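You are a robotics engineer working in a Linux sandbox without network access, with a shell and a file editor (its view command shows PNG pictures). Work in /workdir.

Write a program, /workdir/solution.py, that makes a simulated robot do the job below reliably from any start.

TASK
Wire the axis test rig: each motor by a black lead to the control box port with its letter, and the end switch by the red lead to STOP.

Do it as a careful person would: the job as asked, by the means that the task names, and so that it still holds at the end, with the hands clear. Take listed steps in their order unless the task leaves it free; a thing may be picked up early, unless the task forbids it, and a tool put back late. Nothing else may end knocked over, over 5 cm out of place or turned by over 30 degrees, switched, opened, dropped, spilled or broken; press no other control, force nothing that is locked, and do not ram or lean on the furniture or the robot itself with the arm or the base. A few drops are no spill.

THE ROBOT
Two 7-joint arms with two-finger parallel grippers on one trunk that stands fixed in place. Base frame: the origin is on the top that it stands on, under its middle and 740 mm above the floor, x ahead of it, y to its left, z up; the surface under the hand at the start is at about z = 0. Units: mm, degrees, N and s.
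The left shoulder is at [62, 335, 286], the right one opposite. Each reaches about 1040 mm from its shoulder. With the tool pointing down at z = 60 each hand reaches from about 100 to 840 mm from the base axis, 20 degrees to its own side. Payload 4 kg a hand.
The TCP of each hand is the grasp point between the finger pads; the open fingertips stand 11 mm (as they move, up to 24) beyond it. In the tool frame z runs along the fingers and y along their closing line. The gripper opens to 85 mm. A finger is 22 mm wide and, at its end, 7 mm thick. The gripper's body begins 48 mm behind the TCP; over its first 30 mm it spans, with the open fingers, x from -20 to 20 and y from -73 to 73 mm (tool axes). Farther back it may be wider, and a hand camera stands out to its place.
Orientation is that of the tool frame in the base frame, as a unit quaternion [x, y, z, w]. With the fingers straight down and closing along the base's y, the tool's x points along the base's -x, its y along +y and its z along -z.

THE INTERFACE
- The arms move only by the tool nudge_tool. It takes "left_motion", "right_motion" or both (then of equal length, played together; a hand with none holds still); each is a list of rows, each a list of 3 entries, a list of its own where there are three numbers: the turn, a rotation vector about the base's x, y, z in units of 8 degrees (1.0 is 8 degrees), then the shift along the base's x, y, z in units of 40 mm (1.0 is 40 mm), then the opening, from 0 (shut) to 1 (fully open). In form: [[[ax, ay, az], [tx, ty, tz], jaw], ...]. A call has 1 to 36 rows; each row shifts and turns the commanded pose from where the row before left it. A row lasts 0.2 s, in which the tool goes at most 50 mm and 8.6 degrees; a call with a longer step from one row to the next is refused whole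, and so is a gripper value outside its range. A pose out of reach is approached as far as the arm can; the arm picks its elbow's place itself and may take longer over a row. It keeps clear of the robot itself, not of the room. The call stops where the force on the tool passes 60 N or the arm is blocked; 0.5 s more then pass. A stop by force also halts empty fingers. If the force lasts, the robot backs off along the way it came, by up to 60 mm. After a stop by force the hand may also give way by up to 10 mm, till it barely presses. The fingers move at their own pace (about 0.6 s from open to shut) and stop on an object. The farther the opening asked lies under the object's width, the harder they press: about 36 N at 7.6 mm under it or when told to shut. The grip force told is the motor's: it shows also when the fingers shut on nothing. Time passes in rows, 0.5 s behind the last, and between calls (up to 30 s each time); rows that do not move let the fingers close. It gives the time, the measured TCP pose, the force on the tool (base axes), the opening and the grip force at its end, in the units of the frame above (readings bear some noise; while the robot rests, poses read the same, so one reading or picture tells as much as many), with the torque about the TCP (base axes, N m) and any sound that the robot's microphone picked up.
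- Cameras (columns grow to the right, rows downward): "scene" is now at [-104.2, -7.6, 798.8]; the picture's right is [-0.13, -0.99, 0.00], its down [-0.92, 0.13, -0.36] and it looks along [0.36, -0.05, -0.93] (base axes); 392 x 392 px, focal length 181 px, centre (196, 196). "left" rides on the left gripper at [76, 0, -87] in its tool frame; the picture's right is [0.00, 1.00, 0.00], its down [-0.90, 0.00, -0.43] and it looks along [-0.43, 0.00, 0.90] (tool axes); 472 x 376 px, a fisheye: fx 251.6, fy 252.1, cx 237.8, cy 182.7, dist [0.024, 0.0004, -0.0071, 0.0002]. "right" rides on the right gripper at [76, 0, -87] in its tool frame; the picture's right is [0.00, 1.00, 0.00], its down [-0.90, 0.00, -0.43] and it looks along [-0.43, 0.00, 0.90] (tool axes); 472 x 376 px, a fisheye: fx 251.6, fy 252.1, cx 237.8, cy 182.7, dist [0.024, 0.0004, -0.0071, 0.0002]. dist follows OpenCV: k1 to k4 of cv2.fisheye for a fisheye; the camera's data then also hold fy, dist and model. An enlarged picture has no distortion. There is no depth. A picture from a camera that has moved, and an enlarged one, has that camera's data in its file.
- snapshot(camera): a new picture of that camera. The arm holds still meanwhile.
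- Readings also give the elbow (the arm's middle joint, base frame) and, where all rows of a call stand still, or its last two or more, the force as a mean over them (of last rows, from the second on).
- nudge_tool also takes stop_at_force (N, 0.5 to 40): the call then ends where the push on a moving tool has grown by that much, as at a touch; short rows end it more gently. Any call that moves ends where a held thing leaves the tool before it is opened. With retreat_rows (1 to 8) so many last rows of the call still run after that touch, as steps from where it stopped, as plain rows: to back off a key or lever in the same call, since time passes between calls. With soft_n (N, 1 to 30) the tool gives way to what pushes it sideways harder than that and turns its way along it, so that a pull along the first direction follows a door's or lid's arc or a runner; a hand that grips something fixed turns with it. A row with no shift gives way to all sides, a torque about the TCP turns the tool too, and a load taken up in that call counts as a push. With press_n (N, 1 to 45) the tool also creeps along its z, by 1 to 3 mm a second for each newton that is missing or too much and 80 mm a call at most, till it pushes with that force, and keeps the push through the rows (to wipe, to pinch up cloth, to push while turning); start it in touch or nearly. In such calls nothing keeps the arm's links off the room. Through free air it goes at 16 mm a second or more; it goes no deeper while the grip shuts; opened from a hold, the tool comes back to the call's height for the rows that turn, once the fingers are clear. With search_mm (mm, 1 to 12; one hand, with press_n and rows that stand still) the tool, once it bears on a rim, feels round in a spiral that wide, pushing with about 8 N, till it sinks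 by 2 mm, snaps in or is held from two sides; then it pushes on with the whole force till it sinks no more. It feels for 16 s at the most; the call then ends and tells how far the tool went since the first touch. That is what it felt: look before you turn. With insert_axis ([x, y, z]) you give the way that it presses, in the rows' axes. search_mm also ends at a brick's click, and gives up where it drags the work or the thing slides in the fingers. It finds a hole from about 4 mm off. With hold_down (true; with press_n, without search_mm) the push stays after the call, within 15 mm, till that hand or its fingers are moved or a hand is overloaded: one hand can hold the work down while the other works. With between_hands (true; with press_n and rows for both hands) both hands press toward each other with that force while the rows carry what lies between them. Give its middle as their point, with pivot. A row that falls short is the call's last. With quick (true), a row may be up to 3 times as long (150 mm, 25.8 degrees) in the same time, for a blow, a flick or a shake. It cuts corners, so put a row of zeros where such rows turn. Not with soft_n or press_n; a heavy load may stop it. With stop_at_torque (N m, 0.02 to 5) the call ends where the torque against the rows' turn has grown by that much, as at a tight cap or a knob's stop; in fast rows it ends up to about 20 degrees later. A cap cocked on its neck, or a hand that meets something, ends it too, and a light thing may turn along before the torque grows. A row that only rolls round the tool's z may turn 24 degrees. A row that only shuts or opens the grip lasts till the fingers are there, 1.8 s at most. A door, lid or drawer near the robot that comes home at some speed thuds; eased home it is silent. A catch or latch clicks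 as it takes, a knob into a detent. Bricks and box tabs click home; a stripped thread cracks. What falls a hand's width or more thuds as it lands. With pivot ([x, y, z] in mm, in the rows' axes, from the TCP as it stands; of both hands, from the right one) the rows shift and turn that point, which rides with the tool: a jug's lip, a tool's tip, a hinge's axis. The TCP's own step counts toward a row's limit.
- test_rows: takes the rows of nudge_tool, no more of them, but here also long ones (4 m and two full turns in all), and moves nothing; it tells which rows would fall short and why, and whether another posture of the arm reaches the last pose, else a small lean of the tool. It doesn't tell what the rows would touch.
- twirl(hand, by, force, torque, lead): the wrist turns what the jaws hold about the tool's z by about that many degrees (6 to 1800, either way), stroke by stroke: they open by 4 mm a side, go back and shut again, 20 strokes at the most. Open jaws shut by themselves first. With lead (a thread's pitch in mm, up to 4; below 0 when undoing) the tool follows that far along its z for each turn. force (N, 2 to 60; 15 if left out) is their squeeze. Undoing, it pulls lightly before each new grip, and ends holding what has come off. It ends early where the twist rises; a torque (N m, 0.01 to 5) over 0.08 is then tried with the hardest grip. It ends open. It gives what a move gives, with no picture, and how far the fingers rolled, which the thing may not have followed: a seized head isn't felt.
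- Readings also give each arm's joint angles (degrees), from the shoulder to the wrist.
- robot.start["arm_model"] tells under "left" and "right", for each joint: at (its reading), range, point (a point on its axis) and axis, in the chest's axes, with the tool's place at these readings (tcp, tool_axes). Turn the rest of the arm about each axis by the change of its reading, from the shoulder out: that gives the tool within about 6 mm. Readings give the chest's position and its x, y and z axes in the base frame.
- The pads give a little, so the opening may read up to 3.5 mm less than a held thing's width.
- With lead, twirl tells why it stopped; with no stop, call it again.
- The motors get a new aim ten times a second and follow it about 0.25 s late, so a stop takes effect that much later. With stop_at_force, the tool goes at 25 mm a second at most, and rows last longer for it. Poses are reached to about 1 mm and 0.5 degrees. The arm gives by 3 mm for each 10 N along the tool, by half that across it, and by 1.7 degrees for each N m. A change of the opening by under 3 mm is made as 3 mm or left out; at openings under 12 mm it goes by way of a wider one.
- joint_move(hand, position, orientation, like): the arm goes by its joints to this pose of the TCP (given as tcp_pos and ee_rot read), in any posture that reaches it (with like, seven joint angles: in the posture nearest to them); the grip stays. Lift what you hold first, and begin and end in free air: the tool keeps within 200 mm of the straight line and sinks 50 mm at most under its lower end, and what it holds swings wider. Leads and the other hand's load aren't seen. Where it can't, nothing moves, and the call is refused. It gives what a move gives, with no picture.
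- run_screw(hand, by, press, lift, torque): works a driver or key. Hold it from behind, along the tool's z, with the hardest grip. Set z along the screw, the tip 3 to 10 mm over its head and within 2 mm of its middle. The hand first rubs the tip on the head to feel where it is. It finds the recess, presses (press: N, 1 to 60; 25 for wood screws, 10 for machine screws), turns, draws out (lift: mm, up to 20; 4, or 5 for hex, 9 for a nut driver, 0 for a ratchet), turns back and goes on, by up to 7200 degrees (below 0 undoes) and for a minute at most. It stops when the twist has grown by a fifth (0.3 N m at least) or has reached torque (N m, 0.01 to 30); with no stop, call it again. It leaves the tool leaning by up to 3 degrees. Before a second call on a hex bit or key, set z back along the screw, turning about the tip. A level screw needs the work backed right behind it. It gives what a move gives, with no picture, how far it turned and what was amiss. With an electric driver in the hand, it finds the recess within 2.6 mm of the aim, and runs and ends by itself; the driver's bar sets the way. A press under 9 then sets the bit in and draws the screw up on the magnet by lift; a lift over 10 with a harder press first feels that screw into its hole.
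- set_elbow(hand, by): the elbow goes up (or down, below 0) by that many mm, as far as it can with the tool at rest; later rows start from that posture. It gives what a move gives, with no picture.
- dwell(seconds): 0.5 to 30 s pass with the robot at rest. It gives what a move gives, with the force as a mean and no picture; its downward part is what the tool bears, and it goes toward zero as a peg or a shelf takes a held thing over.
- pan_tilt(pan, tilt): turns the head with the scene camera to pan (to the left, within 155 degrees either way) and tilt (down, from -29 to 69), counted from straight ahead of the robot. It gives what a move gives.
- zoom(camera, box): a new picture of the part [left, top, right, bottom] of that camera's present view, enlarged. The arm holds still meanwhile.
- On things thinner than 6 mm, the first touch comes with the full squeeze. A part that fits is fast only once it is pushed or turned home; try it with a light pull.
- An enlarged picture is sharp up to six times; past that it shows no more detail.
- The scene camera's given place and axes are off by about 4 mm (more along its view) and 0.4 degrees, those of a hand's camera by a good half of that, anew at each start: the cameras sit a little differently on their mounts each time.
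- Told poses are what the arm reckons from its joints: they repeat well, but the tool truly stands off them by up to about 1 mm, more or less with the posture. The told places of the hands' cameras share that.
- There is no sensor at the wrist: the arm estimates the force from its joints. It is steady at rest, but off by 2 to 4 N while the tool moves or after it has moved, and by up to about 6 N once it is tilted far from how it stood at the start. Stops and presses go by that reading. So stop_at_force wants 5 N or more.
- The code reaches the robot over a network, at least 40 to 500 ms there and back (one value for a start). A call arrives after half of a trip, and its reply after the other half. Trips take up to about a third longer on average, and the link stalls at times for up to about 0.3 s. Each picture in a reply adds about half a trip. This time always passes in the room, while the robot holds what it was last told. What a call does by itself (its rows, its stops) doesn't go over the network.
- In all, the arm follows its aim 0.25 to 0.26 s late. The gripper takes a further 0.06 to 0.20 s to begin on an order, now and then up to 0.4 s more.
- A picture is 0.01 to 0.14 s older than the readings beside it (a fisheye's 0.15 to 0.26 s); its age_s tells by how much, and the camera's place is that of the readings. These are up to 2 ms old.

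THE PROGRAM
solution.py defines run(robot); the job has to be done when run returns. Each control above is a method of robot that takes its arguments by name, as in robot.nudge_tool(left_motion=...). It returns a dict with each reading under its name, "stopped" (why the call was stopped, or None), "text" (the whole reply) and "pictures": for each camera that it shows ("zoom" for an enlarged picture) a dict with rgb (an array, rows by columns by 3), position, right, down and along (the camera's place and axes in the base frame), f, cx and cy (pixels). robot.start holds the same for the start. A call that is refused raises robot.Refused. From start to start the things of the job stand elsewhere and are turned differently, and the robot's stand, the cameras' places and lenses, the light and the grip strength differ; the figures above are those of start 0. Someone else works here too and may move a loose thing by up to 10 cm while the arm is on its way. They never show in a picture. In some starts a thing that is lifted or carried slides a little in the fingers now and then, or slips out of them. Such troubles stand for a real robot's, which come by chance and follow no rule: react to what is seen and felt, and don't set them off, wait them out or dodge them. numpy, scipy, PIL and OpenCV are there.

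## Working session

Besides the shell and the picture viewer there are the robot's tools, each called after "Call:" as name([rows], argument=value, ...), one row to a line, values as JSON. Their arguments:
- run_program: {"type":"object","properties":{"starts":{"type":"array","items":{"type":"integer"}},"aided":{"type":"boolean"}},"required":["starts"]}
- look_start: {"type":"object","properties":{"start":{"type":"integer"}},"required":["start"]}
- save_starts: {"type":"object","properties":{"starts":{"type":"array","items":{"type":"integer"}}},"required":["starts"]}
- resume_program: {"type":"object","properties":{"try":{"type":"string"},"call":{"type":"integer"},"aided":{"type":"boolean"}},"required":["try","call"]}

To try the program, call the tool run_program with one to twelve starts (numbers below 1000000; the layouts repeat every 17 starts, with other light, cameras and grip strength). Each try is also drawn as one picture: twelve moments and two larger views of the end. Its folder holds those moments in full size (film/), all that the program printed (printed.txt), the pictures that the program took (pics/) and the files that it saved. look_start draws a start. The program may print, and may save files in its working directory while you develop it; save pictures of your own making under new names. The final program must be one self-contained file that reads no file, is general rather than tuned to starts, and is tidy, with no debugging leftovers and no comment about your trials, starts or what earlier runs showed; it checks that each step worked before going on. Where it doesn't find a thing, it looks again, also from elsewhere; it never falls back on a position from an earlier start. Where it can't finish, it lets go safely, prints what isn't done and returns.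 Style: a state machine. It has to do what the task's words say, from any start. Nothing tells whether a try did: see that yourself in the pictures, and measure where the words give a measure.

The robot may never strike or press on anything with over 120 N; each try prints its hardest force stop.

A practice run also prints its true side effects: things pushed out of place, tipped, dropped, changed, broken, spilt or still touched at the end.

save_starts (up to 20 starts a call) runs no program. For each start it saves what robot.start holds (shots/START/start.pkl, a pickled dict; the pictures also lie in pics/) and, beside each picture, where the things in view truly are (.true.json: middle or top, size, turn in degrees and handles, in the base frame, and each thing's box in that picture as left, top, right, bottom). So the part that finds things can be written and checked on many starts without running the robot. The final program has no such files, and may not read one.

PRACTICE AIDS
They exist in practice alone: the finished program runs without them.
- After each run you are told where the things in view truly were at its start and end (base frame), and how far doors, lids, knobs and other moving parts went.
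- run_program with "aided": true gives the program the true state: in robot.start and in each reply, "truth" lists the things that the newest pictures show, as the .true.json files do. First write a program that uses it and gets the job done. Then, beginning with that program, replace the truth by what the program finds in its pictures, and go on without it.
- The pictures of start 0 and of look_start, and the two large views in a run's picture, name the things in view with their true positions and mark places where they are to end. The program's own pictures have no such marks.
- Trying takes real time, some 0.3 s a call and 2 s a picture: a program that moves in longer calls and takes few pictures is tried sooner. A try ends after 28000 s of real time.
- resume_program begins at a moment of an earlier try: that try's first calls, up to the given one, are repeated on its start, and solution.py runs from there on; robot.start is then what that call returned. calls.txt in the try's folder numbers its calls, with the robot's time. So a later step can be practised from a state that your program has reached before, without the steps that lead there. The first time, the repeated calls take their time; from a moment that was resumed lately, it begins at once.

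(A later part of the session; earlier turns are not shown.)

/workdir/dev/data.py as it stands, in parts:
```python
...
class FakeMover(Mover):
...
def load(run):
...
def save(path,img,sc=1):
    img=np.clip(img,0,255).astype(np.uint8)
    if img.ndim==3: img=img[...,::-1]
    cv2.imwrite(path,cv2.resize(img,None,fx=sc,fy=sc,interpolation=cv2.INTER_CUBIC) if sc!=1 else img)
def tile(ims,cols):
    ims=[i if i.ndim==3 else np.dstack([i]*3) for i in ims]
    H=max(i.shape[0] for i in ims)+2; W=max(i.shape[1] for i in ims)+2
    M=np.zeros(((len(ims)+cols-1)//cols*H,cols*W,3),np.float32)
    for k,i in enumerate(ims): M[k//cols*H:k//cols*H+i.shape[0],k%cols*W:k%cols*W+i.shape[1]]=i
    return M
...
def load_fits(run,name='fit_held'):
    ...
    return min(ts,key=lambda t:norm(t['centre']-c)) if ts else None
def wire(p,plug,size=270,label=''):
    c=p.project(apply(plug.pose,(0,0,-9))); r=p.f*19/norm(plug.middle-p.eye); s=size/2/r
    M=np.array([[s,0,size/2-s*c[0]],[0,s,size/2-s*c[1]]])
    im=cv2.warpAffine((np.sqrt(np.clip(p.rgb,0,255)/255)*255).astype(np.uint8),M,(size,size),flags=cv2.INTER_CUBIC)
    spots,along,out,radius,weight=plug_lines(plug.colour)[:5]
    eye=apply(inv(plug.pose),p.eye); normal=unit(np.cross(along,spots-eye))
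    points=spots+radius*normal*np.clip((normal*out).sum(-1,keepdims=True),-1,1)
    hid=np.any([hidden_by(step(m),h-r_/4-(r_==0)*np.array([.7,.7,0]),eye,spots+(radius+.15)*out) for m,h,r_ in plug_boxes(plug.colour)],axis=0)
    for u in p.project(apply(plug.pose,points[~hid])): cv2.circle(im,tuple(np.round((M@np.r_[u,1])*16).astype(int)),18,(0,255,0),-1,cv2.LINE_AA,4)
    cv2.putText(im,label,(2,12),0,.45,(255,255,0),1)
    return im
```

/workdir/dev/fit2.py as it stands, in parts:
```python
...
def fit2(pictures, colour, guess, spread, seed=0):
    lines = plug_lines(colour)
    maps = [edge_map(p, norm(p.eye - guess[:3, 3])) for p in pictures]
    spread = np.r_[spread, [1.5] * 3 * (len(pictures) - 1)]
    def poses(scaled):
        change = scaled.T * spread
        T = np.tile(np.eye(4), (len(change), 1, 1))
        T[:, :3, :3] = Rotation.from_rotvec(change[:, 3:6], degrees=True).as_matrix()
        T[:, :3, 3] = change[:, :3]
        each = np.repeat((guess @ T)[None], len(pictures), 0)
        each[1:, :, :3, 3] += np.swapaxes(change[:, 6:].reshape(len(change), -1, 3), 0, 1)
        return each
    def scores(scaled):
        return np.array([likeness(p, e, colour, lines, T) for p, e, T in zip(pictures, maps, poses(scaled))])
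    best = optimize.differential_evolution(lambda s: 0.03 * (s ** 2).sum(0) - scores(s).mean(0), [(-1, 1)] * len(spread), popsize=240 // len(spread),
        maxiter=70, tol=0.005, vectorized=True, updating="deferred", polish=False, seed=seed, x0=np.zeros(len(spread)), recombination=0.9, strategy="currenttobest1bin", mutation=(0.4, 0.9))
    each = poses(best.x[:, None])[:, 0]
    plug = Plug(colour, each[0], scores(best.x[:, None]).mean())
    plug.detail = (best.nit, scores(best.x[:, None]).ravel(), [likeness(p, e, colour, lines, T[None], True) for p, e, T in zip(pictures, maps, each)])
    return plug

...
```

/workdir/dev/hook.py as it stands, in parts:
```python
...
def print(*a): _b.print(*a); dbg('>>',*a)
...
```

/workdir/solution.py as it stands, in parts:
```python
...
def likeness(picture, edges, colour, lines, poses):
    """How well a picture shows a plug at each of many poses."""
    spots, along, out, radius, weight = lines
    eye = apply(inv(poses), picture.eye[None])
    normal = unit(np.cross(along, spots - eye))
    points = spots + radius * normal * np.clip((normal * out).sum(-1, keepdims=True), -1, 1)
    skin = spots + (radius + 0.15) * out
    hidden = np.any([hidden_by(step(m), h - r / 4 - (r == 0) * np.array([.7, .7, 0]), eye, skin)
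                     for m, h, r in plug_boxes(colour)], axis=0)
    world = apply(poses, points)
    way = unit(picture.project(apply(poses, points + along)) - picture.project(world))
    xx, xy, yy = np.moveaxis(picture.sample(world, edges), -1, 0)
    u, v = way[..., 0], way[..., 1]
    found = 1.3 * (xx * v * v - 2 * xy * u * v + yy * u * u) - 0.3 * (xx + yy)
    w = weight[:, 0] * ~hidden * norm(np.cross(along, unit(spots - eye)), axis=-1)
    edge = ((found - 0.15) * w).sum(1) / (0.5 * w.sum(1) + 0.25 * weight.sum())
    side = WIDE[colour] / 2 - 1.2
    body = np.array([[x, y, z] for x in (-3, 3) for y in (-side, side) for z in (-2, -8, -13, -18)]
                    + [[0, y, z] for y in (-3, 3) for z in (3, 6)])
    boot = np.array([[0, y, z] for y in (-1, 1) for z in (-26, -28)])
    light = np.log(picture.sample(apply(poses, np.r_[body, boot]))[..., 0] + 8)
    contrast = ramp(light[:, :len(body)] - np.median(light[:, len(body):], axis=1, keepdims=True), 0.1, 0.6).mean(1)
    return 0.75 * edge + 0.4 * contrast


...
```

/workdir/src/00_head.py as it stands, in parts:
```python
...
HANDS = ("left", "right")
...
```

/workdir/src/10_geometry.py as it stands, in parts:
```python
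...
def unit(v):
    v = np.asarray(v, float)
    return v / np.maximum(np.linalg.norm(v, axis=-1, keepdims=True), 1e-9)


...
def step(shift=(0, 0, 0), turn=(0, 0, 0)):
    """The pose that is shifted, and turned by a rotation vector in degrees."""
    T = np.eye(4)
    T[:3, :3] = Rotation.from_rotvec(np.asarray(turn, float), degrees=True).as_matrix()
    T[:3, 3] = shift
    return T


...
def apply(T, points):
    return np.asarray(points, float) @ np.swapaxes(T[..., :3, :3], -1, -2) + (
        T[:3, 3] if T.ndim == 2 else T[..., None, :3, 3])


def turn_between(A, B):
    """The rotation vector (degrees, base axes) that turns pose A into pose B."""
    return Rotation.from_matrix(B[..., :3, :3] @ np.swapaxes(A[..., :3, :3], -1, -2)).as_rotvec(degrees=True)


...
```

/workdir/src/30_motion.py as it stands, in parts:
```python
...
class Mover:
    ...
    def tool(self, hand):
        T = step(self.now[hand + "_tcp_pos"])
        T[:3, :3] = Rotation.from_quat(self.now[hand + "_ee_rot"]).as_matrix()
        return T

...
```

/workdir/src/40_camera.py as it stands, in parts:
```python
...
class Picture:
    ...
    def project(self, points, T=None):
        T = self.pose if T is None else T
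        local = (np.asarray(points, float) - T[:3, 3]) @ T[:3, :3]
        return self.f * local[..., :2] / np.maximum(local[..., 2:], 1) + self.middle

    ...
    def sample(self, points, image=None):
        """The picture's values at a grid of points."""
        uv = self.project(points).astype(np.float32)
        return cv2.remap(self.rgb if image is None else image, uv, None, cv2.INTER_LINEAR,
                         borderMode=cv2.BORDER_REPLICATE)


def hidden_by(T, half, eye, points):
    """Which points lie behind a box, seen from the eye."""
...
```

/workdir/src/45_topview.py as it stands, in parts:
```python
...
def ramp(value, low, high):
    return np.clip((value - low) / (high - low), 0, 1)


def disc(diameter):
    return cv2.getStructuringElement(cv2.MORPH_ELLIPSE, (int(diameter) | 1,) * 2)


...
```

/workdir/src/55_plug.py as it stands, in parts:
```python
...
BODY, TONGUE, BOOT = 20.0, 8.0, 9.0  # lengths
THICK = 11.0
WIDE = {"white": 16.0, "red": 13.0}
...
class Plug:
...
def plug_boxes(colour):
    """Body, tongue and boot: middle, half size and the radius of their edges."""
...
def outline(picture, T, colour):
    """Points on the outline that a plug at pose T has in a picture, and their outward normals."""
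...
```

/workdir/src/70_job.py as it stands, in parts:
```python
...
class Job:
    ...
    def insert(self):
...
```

View /workdir/dev/a.png

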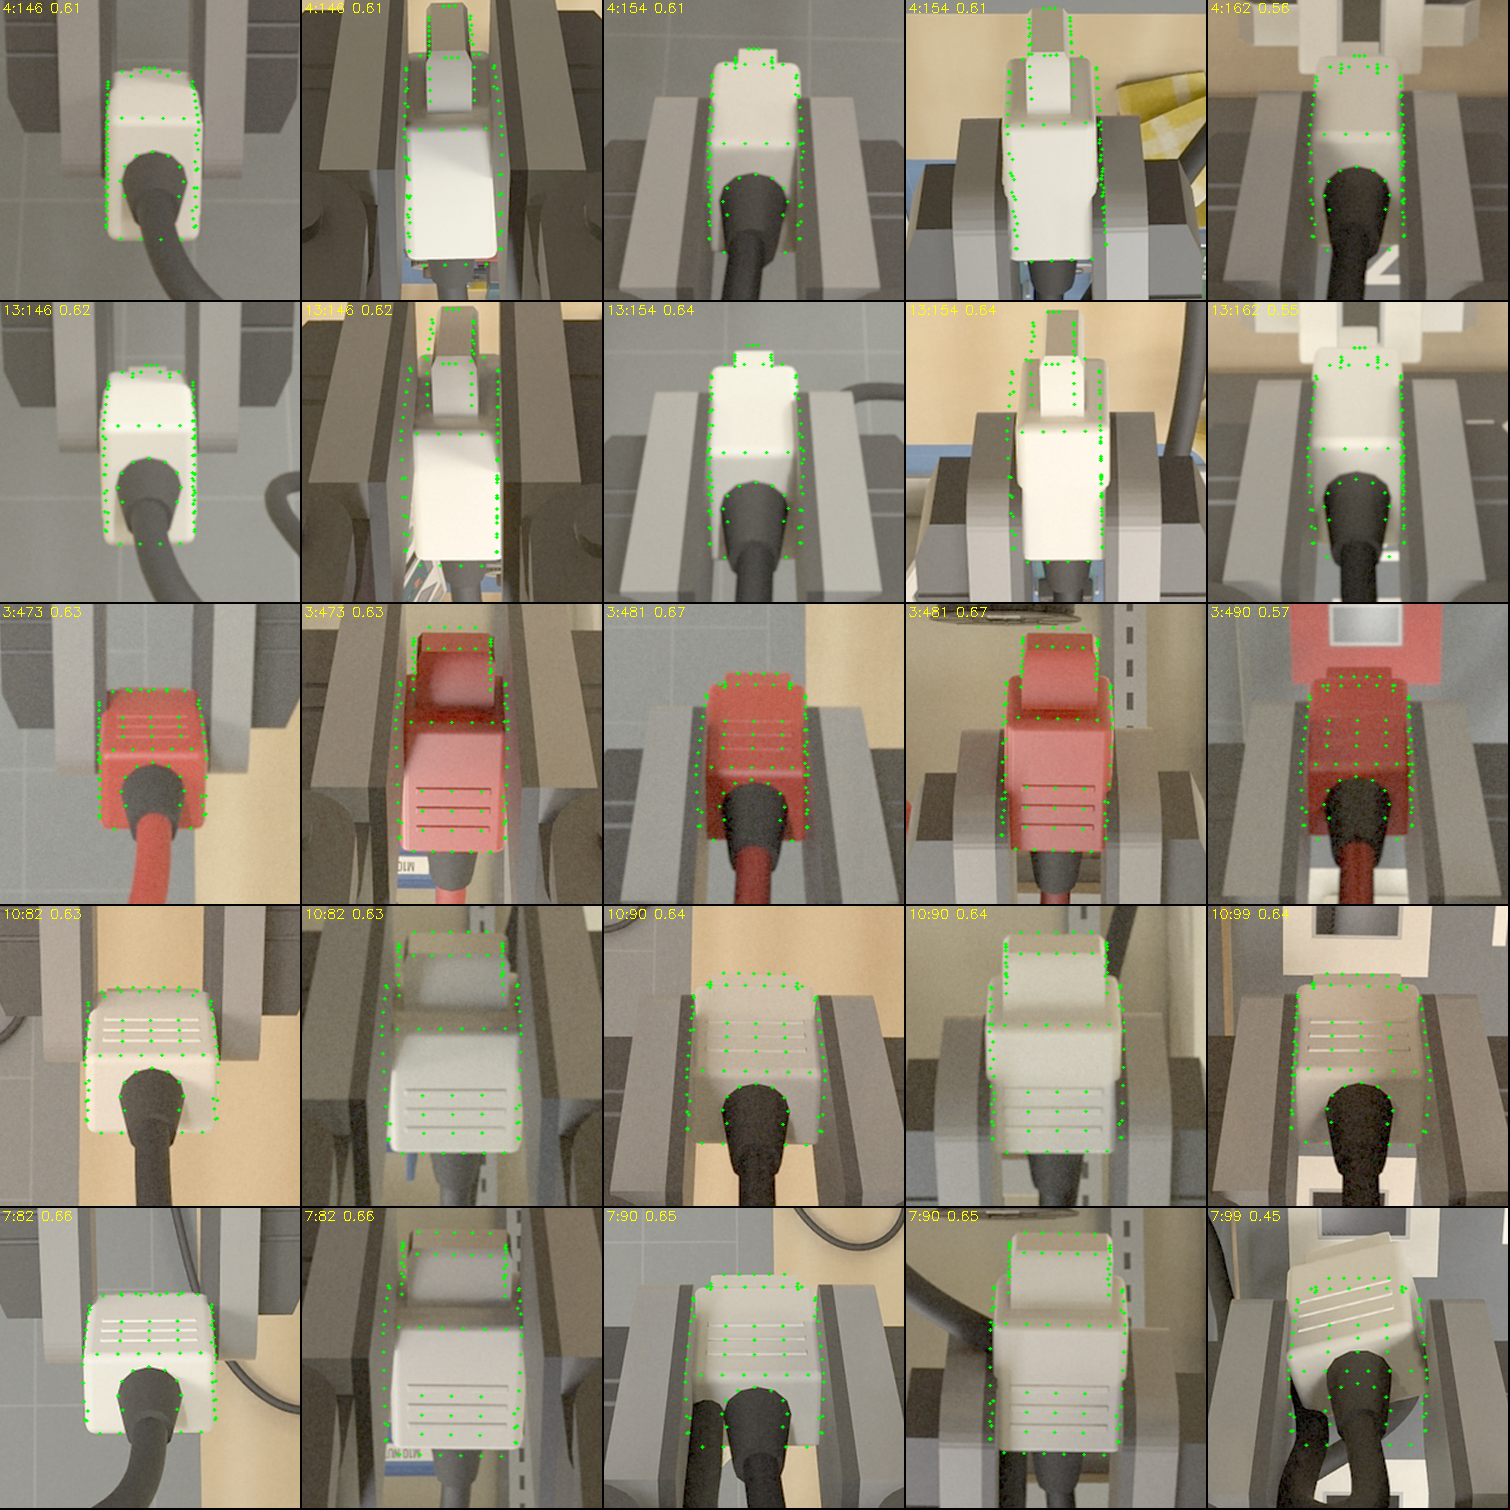

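```bash
cd /workdir; cat > src/57_held.py <<'E'


# ---------------------------------------------------------------- a plug in the fingers

RIBS = (-10, -13, -16)  # along the body's wide faces
BOOT_RADIUS = 3.8


def plug_lines(colour):
    """Points along a plug's edges, ribs and boot: place, direction, way out, the edge's radius, a weight,
    and whether the plug's colour lies within (1) or without (-1) where that edge is on the outline."""
    lines = []
    for middle, half, radius in plug_boxes(colour)[:2]:
        for axis, corner in itertools.product(range(3), itertools.product((-1, 1), repeat=2)):
            along, out = np.eye(3)[axis], np.insert(corner, axis, 0)
            if middle[2] < 0 or out[2] >= 0:
                lines += [[*middle + out * (half - radius) + share * along * (half - 1.8), *along, *out, radius, 1, 1]
                          for share in np.linspace(-1, 1, int(half[axis] / 2) + 2)]
    for side, z, y in itertools.product((-1, 1), RIBS, (-3.5, 0, 3.5)):
        lines.append([side * THICK / 2, y, z, 0, 1, 0, side, 0, 0, 0, 1, 0])
    for x, y, _ in map(heading, range(0, 360, 30)):
        lines.append([BOOT_RADIUS * x, BOOT_RADIUS * y, -BODY, -y, x, 0, x, y, -1, 0, 1.5, -1])
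    return np.split(np.array(lines), [3, 6, 9, 10, 11], 1)


def edge_map(picture, colour, distance):
    """For each pixel: how clearly an edge runs through it, whatever its contrast (xx, xy and yy parts),
    which way the plug's colour grows there (x and y), and that colour's strength."""
    mm = picture.f / distance
    logs = cv2.GaussianBlur(np.log(picture.rgb + 15), (0, 0), 0.15 * mm)
    tint = logs @ {"white": (0.3, 0.3, 0.4), "red": (1.4, -1, 0)}[colour]
    dy, dx = np.gradient(np.dstack([logs, tint, tint]) * mm, axis=(0, 1))
    edges = np.stack([(dx * dx).mean(-1), (dx * dy).mean(-1), (dy * dy).mean(-1)], -1)
    power = cv2.dilate(edges[..., 0] + edges[..., 2], disc(1.4 * mm)) + FLOOR ** 2
    slope = np.stack([dx[..., 3], dy[..., 3]], -1) * np.hypot(dx[..., 3:4], dy[..., 3:4])
    return np.dstack([edges / power[..., None], slope / power[..., None], tint]).astype(np.float32), mm
FLOOR=0.06

def likeness(picture, edges, colour, lines, poses):
    """How well a picture shows a plug at each of many poses."""
    spots, along, out, radius, weight, side = lines
    eye = apply(inv(poses), picture.eye[None])
    normal = unit(np.cross(along, spots - eye))
    outward = (normal * out).sum(-1, keepdims=True)
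    points = spots + radius * normal * np.clip(outward, -1, 1)
    points[..., 2:] += 0.5 * (side == 0) * np.sign(eye[..., 2:] - spots[:, 2:])
    skin = spots + (radius + 0.15) * out
    hidden = np.any([hidden_by(step(m), h - r / 4 - (r == 0) * np.array([.7, .7, 0]), eye, skin)
                     for m, h, r in plug_boxes(colour)], axis=0)
    world = apply(poses, points)
    away = np.where(side < 0, (normal * out)[..., :2].sum(-1, keepdims=True), outward)
    u, v = np.moveaxis(unit(picture.project(apply(poses, points + normal * np.sign(away))) - picture.project(world)), -1, 0)
    xx, xy, yy = np.moveaxis(picture.sample(world, edges[0]), -1, 0)
    x, y, _ = np.moveaxis(picture.sample(world, edges[1]), -1, 0)
    wrong = np.maximum((x * u + y * v) * side[:, 0], 0) * ((np.abs(outward[..., 0]) > 0.99) | (side[:, 0] < 0))
    found = 1.3 * (xx * u * u + 2 * xy * u * v + yy * v * v) - 0.3 * (xx + yy) - WRONG * wrong
    w = weight[:, 0] * ~hidden * norm(np.cross(along, unit(spots - eye)), axis=-1)
    edge = ((2 * found - 0.15) * w).sum(1) / (0.5 * w.sum(1) + 0.25 * weight.sum())
    rim = WIDE[colour] / 2 - 1.2
    body = np.array([[x, y, z] for x in (-4, 4) for y in (-rim, rim) for z in (-2, -8, -13, -18)]
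                    + [[0, y, z] for y in (-3, 3) for z in (3, 6)])
    boot = np.array([[0, y, z] for y in (-1, 1) for z in (-26, -28)])
    tint = picture.sample(apply(poses, np.r_[body, boot]), edges[1])[..., 2]
    contrast = ramp(tint[:, :len(body)] - np.median(tint[:, len(body):], axis=1, keepdims=True), 0.1, 0.5).mean(1)
    return 0.75 * edge + 0.4 * contrast
WRONG=0.7

def fit_held(pictures, colour, guess, spread):
    lines = plug_lines(colour)
    maps = [edge_map(picture, colour, norm(picture.eye - guess[:3, 3])) for picture in pictures]
    spread = np.r_[spread, [1.8] * 3 * (len(pictures) - 1)]

    def poses(changes):
        T = np.tile(np.eye(4), (changes.shape[1], 1, 1))
        T[:, :3, :3] = Rotation.from_rotvec(changes[3:6].T, degrees=True).as_matrix()
        T[:, :3, 3] = changes[:3].T
        each = np.repeat((guess @ T)[None], len(pictures), 0)
        each[1:, :, :3, 3] += np.swapaxes(changes[6:].reshape(-1, 3, len(T)), 1, 2)
        return each

    def scores(changes):
        return np.mean([likeness(picture, edges, colour, lines, T)
                        for picture, edges, T in zip(pictures, blurred, poses(changes))], axis=0)

    best = np.zeros(len(spread))
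    for blur, reach in ((0.5, spread), (0.15, np.minimum(spread, np.r_[1.5, 1.5, 1.5, 6, 6, 6, spread[6:] / 2]))):
        blurred = [np.dsplit(cv2.GaussianBlur(edges, (0, 0), blur * mm), 2) for edges, mm in maps]
        blurred = [[np.ascontiguousarray(part) for part in parts] for parts in blurred]
        best = optimize.differential_evolution(
            lambda changes: 0.02 * ((changes.T / spread) ** 2).sum(1) - scores(changes), np.c_[best - reach, best + reach],
            popsize=250 // len(spread), maxiter=60, tol=0.002, vectorized=True, updating="deferred", polish=False,
            seed=0, x0=best, recombination=0.9, strategy="currenttobest1bin", mutation=(0.4, 0.9)).x
    return Plug(colour, poses(best[:, None])[0, 0], scores(best[:, None])[0])
E
cat > dev/t8.py <<'E'
exec(open('/workdir/dev/data.py').read())
ims=[]
for run,sel in (('015_start4',(3,4,5)),('015_start13',(3,4,5)),('015_start3',(12,13,14)),('015_start10',(0,1,2)),('015_start7',(0,1,2))):
    F=load_fits(run)
    for k in sel:
        n,ps,a,r,t=F[k]
        sp=a[2] if k%3<2 else np.array([4,4,4,20,20,20.])
        t0=time.time(); r=fit_held(ps,a[0],a[1],sp); c=inv(a[1])@r.pose
        print(run,n,f'{time.time()-t0:.1f} {r.score:.2f}',c[:3,3],turn_between(np.eye(4),c))
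        ims+=[wire(p,r,300,f'{run[9:]}:{n} {r.score:.2f}') for p in ps]
save('dev/a.png',tile(ims,5))
E
python dev/t8.py
```

```text
015_start4 146 3.6 0.75 [ 0.78 -0.41 -0.74] [-7.07 -2.44  0.26]
015_start4 154 2.8 0.79 [0.91 0.25 0.51] [-0.41 -0.21  0.51]
015_start4 162 2.2 0.86 [-0.09 -0.59  2.78] [ 0.45  1.05 -1.24]
015_start13 146 2.5 0.90 [ 0.4  -0.42 -6.33] [-6.94 -0.67 -0.2 ]
015_start13 154 2.6 0.82 [1.23 0.89 0.79] [-0.28 -0.83  0.33]
015_start13 162 1.8 0.88 [-0.79 -0.64  3.73] [ 4.9   3.13 -1.34]
015_start3 473 2.5 0.92 [-0.97  1.16  1.47] [-0.04 -0.29 -0.57]
015_start3 481 2.5 0.96 [0.87 0.73 0.87] [-1.71  0.9   0.8 ]
015_start3 490 1.1 0.83 [ 0.72 -1.66  1.9 ] [1.37 1.5  3.09]
015_start10 82 2.5 0.74 [-1.08 -0.29  0.38] [-0.22  0.73  0.16]
015_start10 90 2.6 0.80 [-0.09  1.    0.05] [-0.86 -0.8   0.79]
015_start10 99 1.3 0.77 [ 1.35 -1.21 -0.46] [ 0.62 -0.79  2.61]
015_start7 82 2.6 0.85 [-0.13  0.71 -0.16] [-1.02  0.43 -0.24]
015_start7 90 2.4 0.82 [-0.42  0.3   1.62] [-0.24 -0.15  0.85]
015_start7 99 1.7 0.68 [-0.79 -1.66  0.35] [  4.27 -13.71 -13.28]
```

View /workdir/dev/a.png

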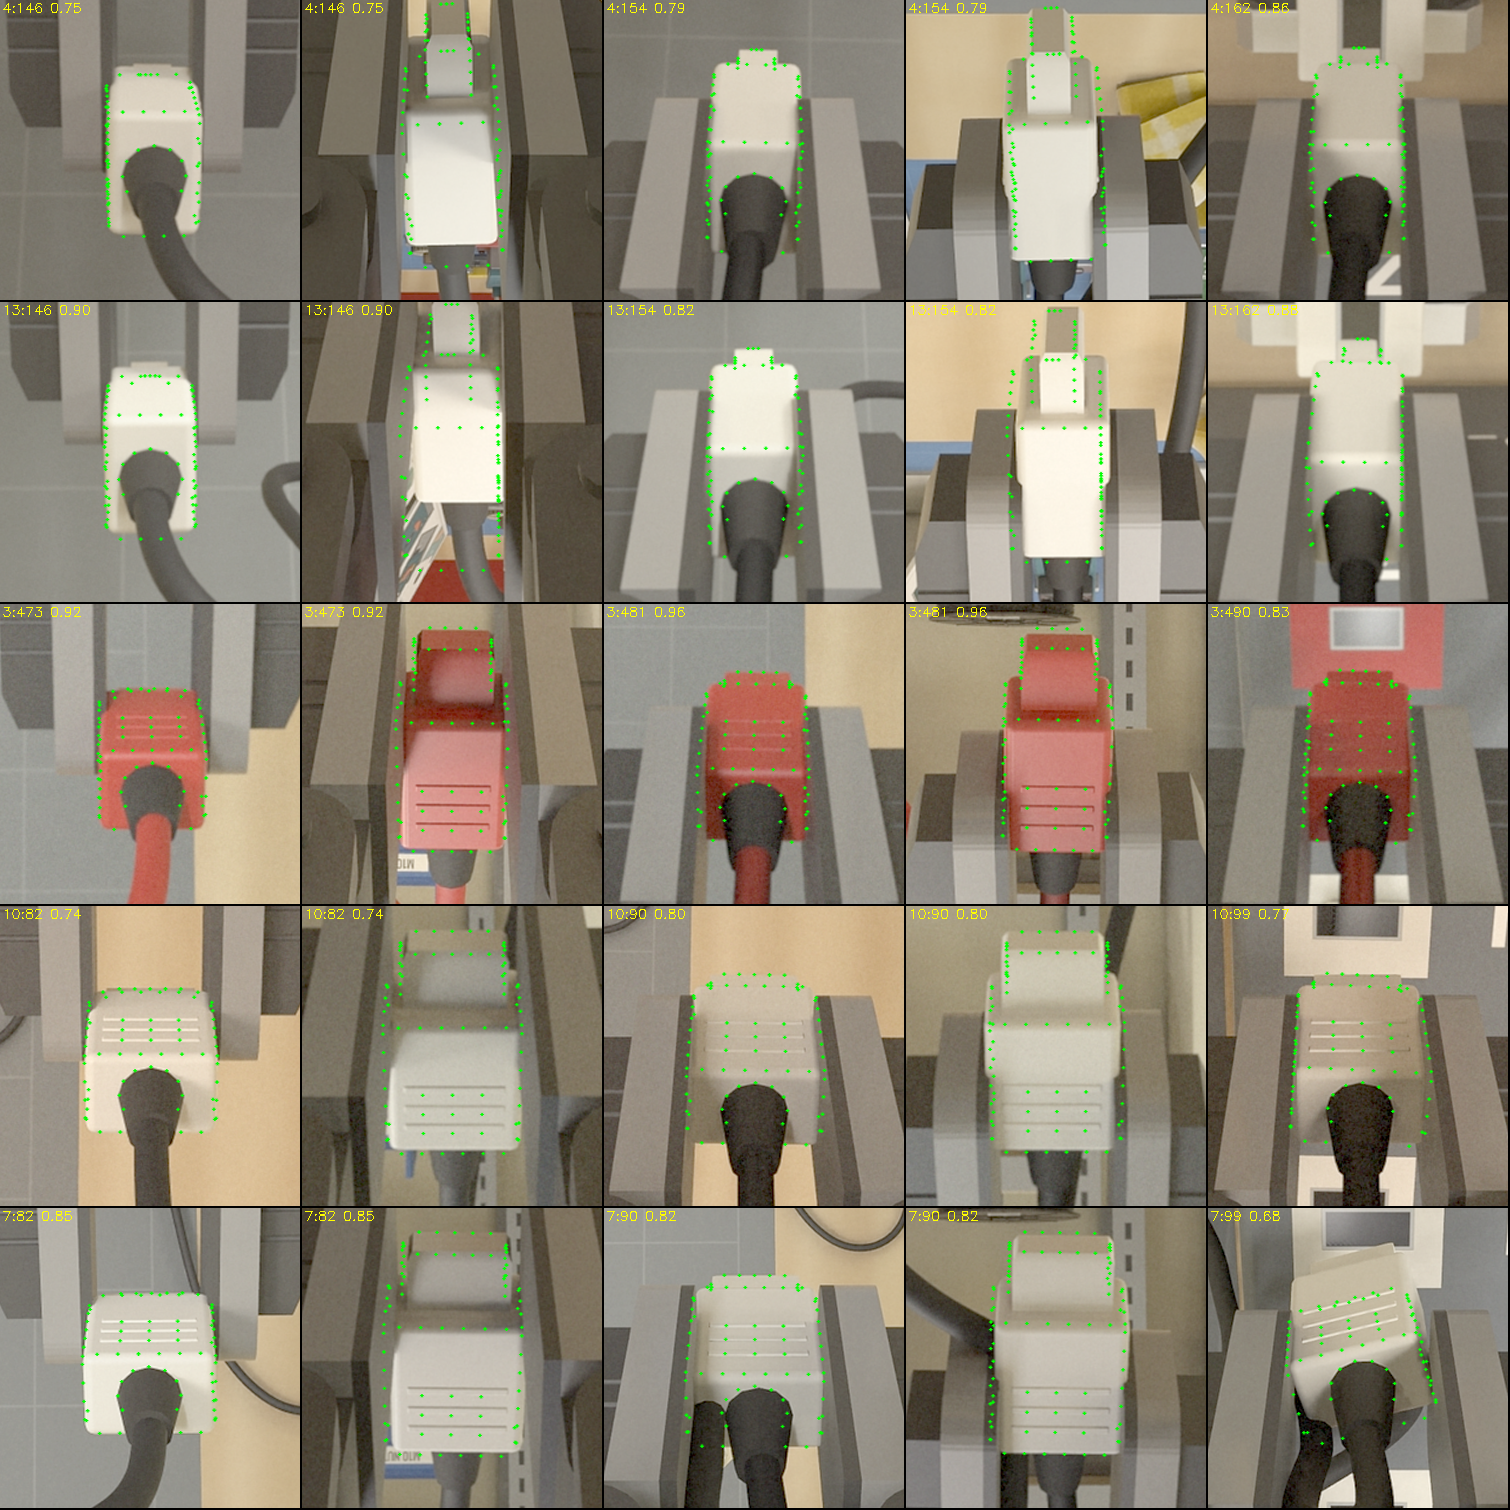

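```bash
cd /workdir; cat > src/57_held.py <<'E'


# ---------------------------------------------------------------- a plug in the fingers
# A plug's grip frame is its own frame, rolled so that y lies along the fingers' closing line.

RIBS = (-10, -13, -16)  # along the body's wide faces
BOOT_RADIUS = 3.8


class HeldShape:
    """The edges of a plug between two fingers, in its grip frame, and how well pictures show them."""

    def __init__(self, colour, roll):
        self.tint = {"white": (0.3, 0.3, 0.4), "red": (1.4, -1, 0)}[colour]
        order = [1, 0, 2] if roll else [0, 1, 2]
        (x, y, _), (tx, ty, _), _ = (half[order] for _, half, _ in plug_boxes(colour))
        self.solids = [(step((0, 0, -BODY / 2)), np.array([x, y, BODY / 2]) - 0.3),
                       (step((0, 0, TONGUE / 2 - 0.7)), np.array([tx, ty, TONGUE / 2 - 0.7]) - 0.1),
                       (step((0, 0, -BODY - BOOT / 2)), np.array([2.8, 2.8, BOOT / 2]))]
        # Each edge: its ends, the way out, its radius, its weight, and the side that has the plug's colour.
        edges = []
        for s in (-1, 1):
            for z, end in ((-1.2, 1), (1.2 - BODY, -1)):
                edges.append(((s * (x - 1.2), 1.5 - y, z), (s * (x - 1.2), y - 1.5, z), (s, 0, end), 1.2, 1, 1))
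            edges += [((s * (tx - .8), 1 - ty, TONGUE), (s * (tx - .8), ty - 1, TONGUE), (s, 0, 1), 0, 1, 1),
                      ((s * tx, 1 - ty, 0), (s * tx, ty - 1, 0), (s, 0, 1), 0, 0.5, 0)]
            edges += [((s * x, -3.5, z), (s * x, 3.5, z), (s, 0, 0), 0, 0.7, 0) for z in RIBS if not roll]
            for t in (-1, 1):
                edges += [((s * (x - 1.2), t * (y - 1.4), -2), (s * (x - 1.2), t * (y - 1.4), 2 - BODY), (s, t, 0), 1.2, SIDEW, 1),
                          ((s * tx, t * ty, 1), (s * tx, t * ty, TONGUE - 2), (s, t, 0), 0, SIDEW, 1)]
        rows = [[*point, *unit(np.subtract(b, a)), *out, *rest]
                for a, b, out, *rest in edges for point in np.linspace(a, b, 6)]
        rows += [[BOOT_RADIUS * c, BOOT_RADIUS * s, -BODY, -s, c, 0, c, s, -1, 0, 1, -1]
                 for c, s, _ in map(heading, range(0, 360, 20))]
        self.lines = np.split(np.array(rows), [3, 6, 9, 10, 11], 1)
        self.body = np.array([[s * (x - 1.3), t * (y - 1.3), z] for s in (-1, 1) for t in (-1, 1)
                              for z in (-1.5, -10, -18.5)] + [[0, t, 6] for t in (-1, 1)])
        self.boot = np.array([[0, t, z] for t in (-1, 1) for z in (-26, -28)])

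    def maps(self, picture, distance, blur):
        """Two images: how clearly an edge runs through each pixel, whatever its contrast (xx, xy and yy
        parts); and which way the plug's colour grows there (x and y), with that colour's strength."""
        mm = picture.f / distance
        logs = cv2.GaussianBlur(np.log(picture.rgb + 15), (0, 0), 0.17 * mm)
        tint = logs @ self.tint
        dy, dx = np.gradient(np.dstack([logs, tint, tint]) * mm, axis=(0, 1))
        edges = np.dstack([(dx * dx).mean(-1), (dx * dy).mean(-1), (dy * dy).mean(-1)])
        power = cv2.dilate(edges[..., :1] + edges[..., 2:], disc(NMS * mm))[..., None] + FLOOR ** 2
        slope = np.dstack([dx[..., 3], dy[..., 3]]) * np.hypot(dx[..., 3:4], dy[..., 3:4])
        return [cv2.GaussianBlur(np.float32(image), (0, 0), blur * mm)
                for image in (edges / power, np.dstack([slope / power, tint]))]

    def likeness(self, picture, maps, poses):
        """How well a picture shows the plug at each of many poses."""
        spots, along, out, radius, weight, side = self.lines
        eye = apply(inv(poses), picture.eye[None])
        normal = unit(np.cross(along, spots - eye))
        outward = (normal * out * np.where(side < 0, [1, 1, 0], 1)).sum(-1, keepdims=True)
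        points = spots + radius * normal * np.clip(outward, -1, 1)
        points[..., 2:] += 0.5 * (norm(out, axis=1, keepdims=True) == 1) * np.sign(eye[..., 2:] - spots[:, 2:])
        hidden = np.any([hidden_by(*solid, eye, spots + (radius + 0.15) * out) for solid in self.solids], axis=0)
        world = apply(poses, points)
        across = picture.project(apply(poses, points + normal * np.sign(outward))) - picture.project(world)
        u, v = np.moveaxis(unit(across), -1, 0)
        (xx, xy, yy), (x, y, _) = (np.moveaxis(picture.sample(world, image), -1, 0) for image in maps)
        wrong = np.maximum((x * u + y * v) * side[:, 0], 0) * ((np.abs(outward) > 0.99) | (side < 0))[..., 0]
        found = 1.3 * (xx * u * u + 2 * xy * u * v + yy * v * v) - 0.3 * (xx + yy) - WRONG * wrong
        weight = weight[:, 0] * ~hidden
        body, boot = (picture.sample(apply(poses, points), maps[1])[..., 2] for points in (self.body, self.boot))
        contrast = ramp(body - np.median(boot, axis=1, keepdims=True), 0.1, 0.5).mean(1)
        return ((found - 0.05) * weight).sum(1) / (0.5 * weight.sum(1) + 25) + 0.4 * contrast
WRONG=0.5; FLOOR=0.06; NMS=1.4; SIDEW=0.3

def fit_held(pictures, colour, roll, guess, spread):
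    """The grip frame that best fits the pictures, within a spread (mm and degrees) round a guess, and its score.

    It holds for the first picture; each other one may be a little out of place."""
    shape = HeldShape(colour, roll)
    spread = np.r_[spread, [1.8] * 3 * (len(pictures) - 1)]

    def poses(changes):
        T = np.tile(np.eye(4), (changes.shape[1], 1, 1))
        T[:, :3, :3] = Rotation.from_rotvec(changes[3:6].T, degrees=True).as_matrix()
        T[:, :3, 3] = changes[:3].T
        each = np.repeat((guess @ T)[None], len(pictures), 0)
        each[1:, :, :3, 3] += np.swapaxes(changes[6:].reshape(-1, 3, len(T)), 1, 2)
        return each

    def scores(changes):
        return np.mean([shape.likeness(*view) for view in zip(pictures, maps, poses(changes))], axis=0)

    best = np.zeros(len(spread))
    for blur, reach in ((0.5, spread), (0.15, np.minimum(spread, np.r_[1.5, 1.5, 1.5, 6, 6, 6, spread[6:] / 2]))):
        maps = [shape.maps(picture, norm(picture.eye - guess[:3, 3]), blur) for picture in pictures]
        best = optimize.differential_evolution(
            lambda changes: 0.02 * ((changes.T / spread) ** 2).sum(1) - scores(changes),
            np.c_[best - reach, best + reach], x0=best, popsize=250 // len(spread), maxiter=60, tol=0.002, seed=0,
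            strategy="currenttobest1bin", recombination=0.9, mutation=(0.4, 0.9),
            vectorized=True, updating="deferred", polish=False).x
    return poses(best[:, None])[0, 0], scores(best[:, None])[0]
E
python - <<'E'
s=open('/workdir/dev/data.py').read()
s=s[:s.index('def wire(')]+'''def wire(p,colour,roll,T,size=270,label=''):
    c=p.project(apply(T,(0,0,-9))); r=p.f*19/norm(apply(T,(0,0,-9))-p.eye); s=size/2/r
    M=np.array([[s,0,size/2-s*c[0]],[0,s,size/2-s*c[1]]])
    im=cv2.warpAffine((np.sqrt(np.clip(p.rgb,0,255)/255)*255).astype(np.uint8),M,(size,size),flags=cv2.INTER_CUBIC)
    sh=HeldShape(colour,roll); spots,along,out,radius,weight,side=sh.lines
    eye=apply(inv(T),p.eye); normal=unit(np.cross(along,spots-eye))
    points=spots+radius*normal*np.clip((normal*out).sum(-1,keepdims=True),-1,1)
    points[...,2:]+=0.5*(norm(out,axis=1,keepdims=True)==1)*np.sign(eye[...,2:]-spots[:,2:])
    hid=np.any([hidden_by(*so,eye,spots+(radius+.15)*out) for so in sh.solids],axis=0)
    for u in p.project(apply(T,points[~hid])): cv2.circle(im,tuple(np.round((M@np.r_[u,1])*16).astype(int)),18,(0,255,0),-1,cv2.LINE_AA,4)
    cv2.putText(im,label,(2,12),0,.45,(255,255,0),1)
    return im
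'''
open('/workdir/dev/data.py','w').write(s)
E
cat > dev/t9.py <<'E'
exec(open('/workdir/dev/data.py').read())
import multiprocessing as mp
for a in sys.argv[1:]: exec(a)
cv2.setNumThreads(1)
def tools(run):
    start,log=pickle.load(open(f'/workdir/runs/{run}/log.pkl','rb')); now=start; out={}
    for n,(name,k,r) in enumerate(log,1):
        if not isinstance(r,str) and 'left_tcp_pos' in r: now=r
        out[n]={h:FakeMover(now).tool(h) for h in HANDS}
    return out
def work(s):
    run=f'015_start{s}'; F=load_fits(run); TT=tools(run); res=[]; ims=[]
    for k in range(len(F)):
        if len(F[k][1])!=1: continue
        trip=[]
        for j,(n,ps,a,r,t) in enumerate(F[k-2:k+1]):
            roll=90*(a[2][0]==2 and a[2][1]!=2); g=a[1]@step(turn=(0,0,-roll))
            taker=ps[0].camera
            if j==2: g=TT[n][taker]@trip[1]
            sp=[(8,2,8,3,40,3),(3,2,3,3,15,3),(4,1,4,2,20,2)][j]
            T,sc=fit_held(ps,a[0],roll,g,np.array(sp,float))
            trip.append(inv(TT[n][taker])@T); trip_sc=sc
            if j==0: c0=inv(g)@T; T0=T; s0=sc
            if j==1: c1=inv(T0)@T; s1=sc
            ims+=[wire(p,a[0],roll,T,190,f'{s}:{n} {sc:.2f}') for p in ps]
        c2=inv(trip[1])@trip[2]
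        res.append((s,n,roll,s0,s1,sc,*[v for c in (c0,c1,c2) for v in (c[0,3],c[2,3],turn_between(np.eye(4),c)[1])]))
    return res,ims
if __name__=='__main__':
    with mp.Pool(2) as P: out=P.map(work,[3,10,4,7,5,13],1)
    R=np.array([r for o in out for r in o[0]])
    for r in R: print('%2d %3d %2d  %.2f %.2f %.2f | %4.1f %4.1f %5.1f | %4.1f %4.1f %5.1f | %4.1f %4.1f %5.1f'%tuple(r))
    print('median abs',np.median(np.abs(R[:,6:]),0),'mean',R[:,6:].mean(0))
    save('dev/a.png',tile([i for o in out for i in o[1]],10))
E
time OMP_NUM_THREADS=1 python dev/t9.py
```

```text
 3  98  0  0.77 0.76 0.65 | -1.2  1.0   0.4 |  0.0  0.3  -0.2 |  1.4 -0.6  -0.1
 3 281 90  0.61 0.75 0.67 | -1.9 -1.9  -1.3 | -0.8  0.7   0.0 | -0.6  1.5   8.6
 3 356  0  0.76 0.76 0.66 | -0.3 -1.6   1.3 |  0.8  0.1  -0.5 |  1.5 -0.5  -0.2
 3 422  0  0.82 0.75 0.64 | -0.4 -1.5   0.4 |  0.4  0.6  -0.0 |  2.1 -1.0   2.5
 3 490  0  0.75 0.82 0.73 | -0.8  1.5   0.1 |  0.2  0.6   0.9 |  0.8  1.4   0.5
10  99  0  0.72 0.72 0.66 | -0.8  0.4   1.8 | -0.4 -0.1   0.1 |  0.6  0.9   0.1
10 165 90  0.60 0.73 0.71 | -0.1 -1.6  -2.0 | -0.6  1.1   0.1 | -0.4  1.1   7.0
10 233  0  0.72 0.73 0.67 | -0.3 -0.5   1.9 |  0.0  1.1   1.5 |  1.7  1.0   2.8
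10 333  0  0.77 0.73 0.62 | -0.7 -2.0  -0.2 | -0.8  1.2  -0.2 | -0.6  0.0   0.0
10 399  0  0.79 0.79 0.77 | -0.8  0.6   3.1 | -0.2  0.2  -0.3 |  0.5  0.6   0.4
 4  99  0  0.77 0.75 0.64 | -0.7 -1.0  -4.1 | -0.1  1.1   0.4 |  1.6 -1.4  -0.2
 4 162 90  0.62 0.76 0.69 |  4.1 -2.9   0.3 | -3.4  4.5  -2.6 |  1.6  0.7  -0.1
 7  99  0  0.76 0.72 0.59 |  0.2 -0.2   1.5 |  0.4  1.1  -0.2 |  3.8  0.6  -2.3
 7 326  0  0.77 0.73 0.66 | -1.5 -1.1  -5.9 |  0.1  0.5   0.4 |  2.4 -0.3   0.2
 7 392  0  0.76 0.73 0.70 |  1.4  2.0   0.9 |  0.3  0.5  -0.4 | -0.0 -0.8   2.5
 5  97  0  0.76 0.77 0.65 |  0.9 -0.6   2.0 | -0.1  0.5  -0.0 |  1.8 -1.4  -0.1
 5 162  0  0.75 0.72 0.69 |  0.3  1.1   0.3 | -0.7 -0.2  -0.1 |  0.5 -1.4  -1.0
13  95  0  0.76 0.77 0.66 | -0.9 -1.1  -1.0 |  0.4  1.2   0.3 |  1.9 -0.6   2.2
13 162 90  0.63 0.73 0.71 |  2.3 -6.0  -1.5 | -2.9  6.9   0.8 |  1.8  2.9   6.6
median abs [0.79 1.13 1.28 0.41 0.64 0.31 1.5  0.88 0.46] mean [-0.06 -0.82 -0.11 -0.39  1.15  0.01  1.19  0.14  1.54]
real	0m54.336s
user	1m39.708s
sys	0m0.952s
```

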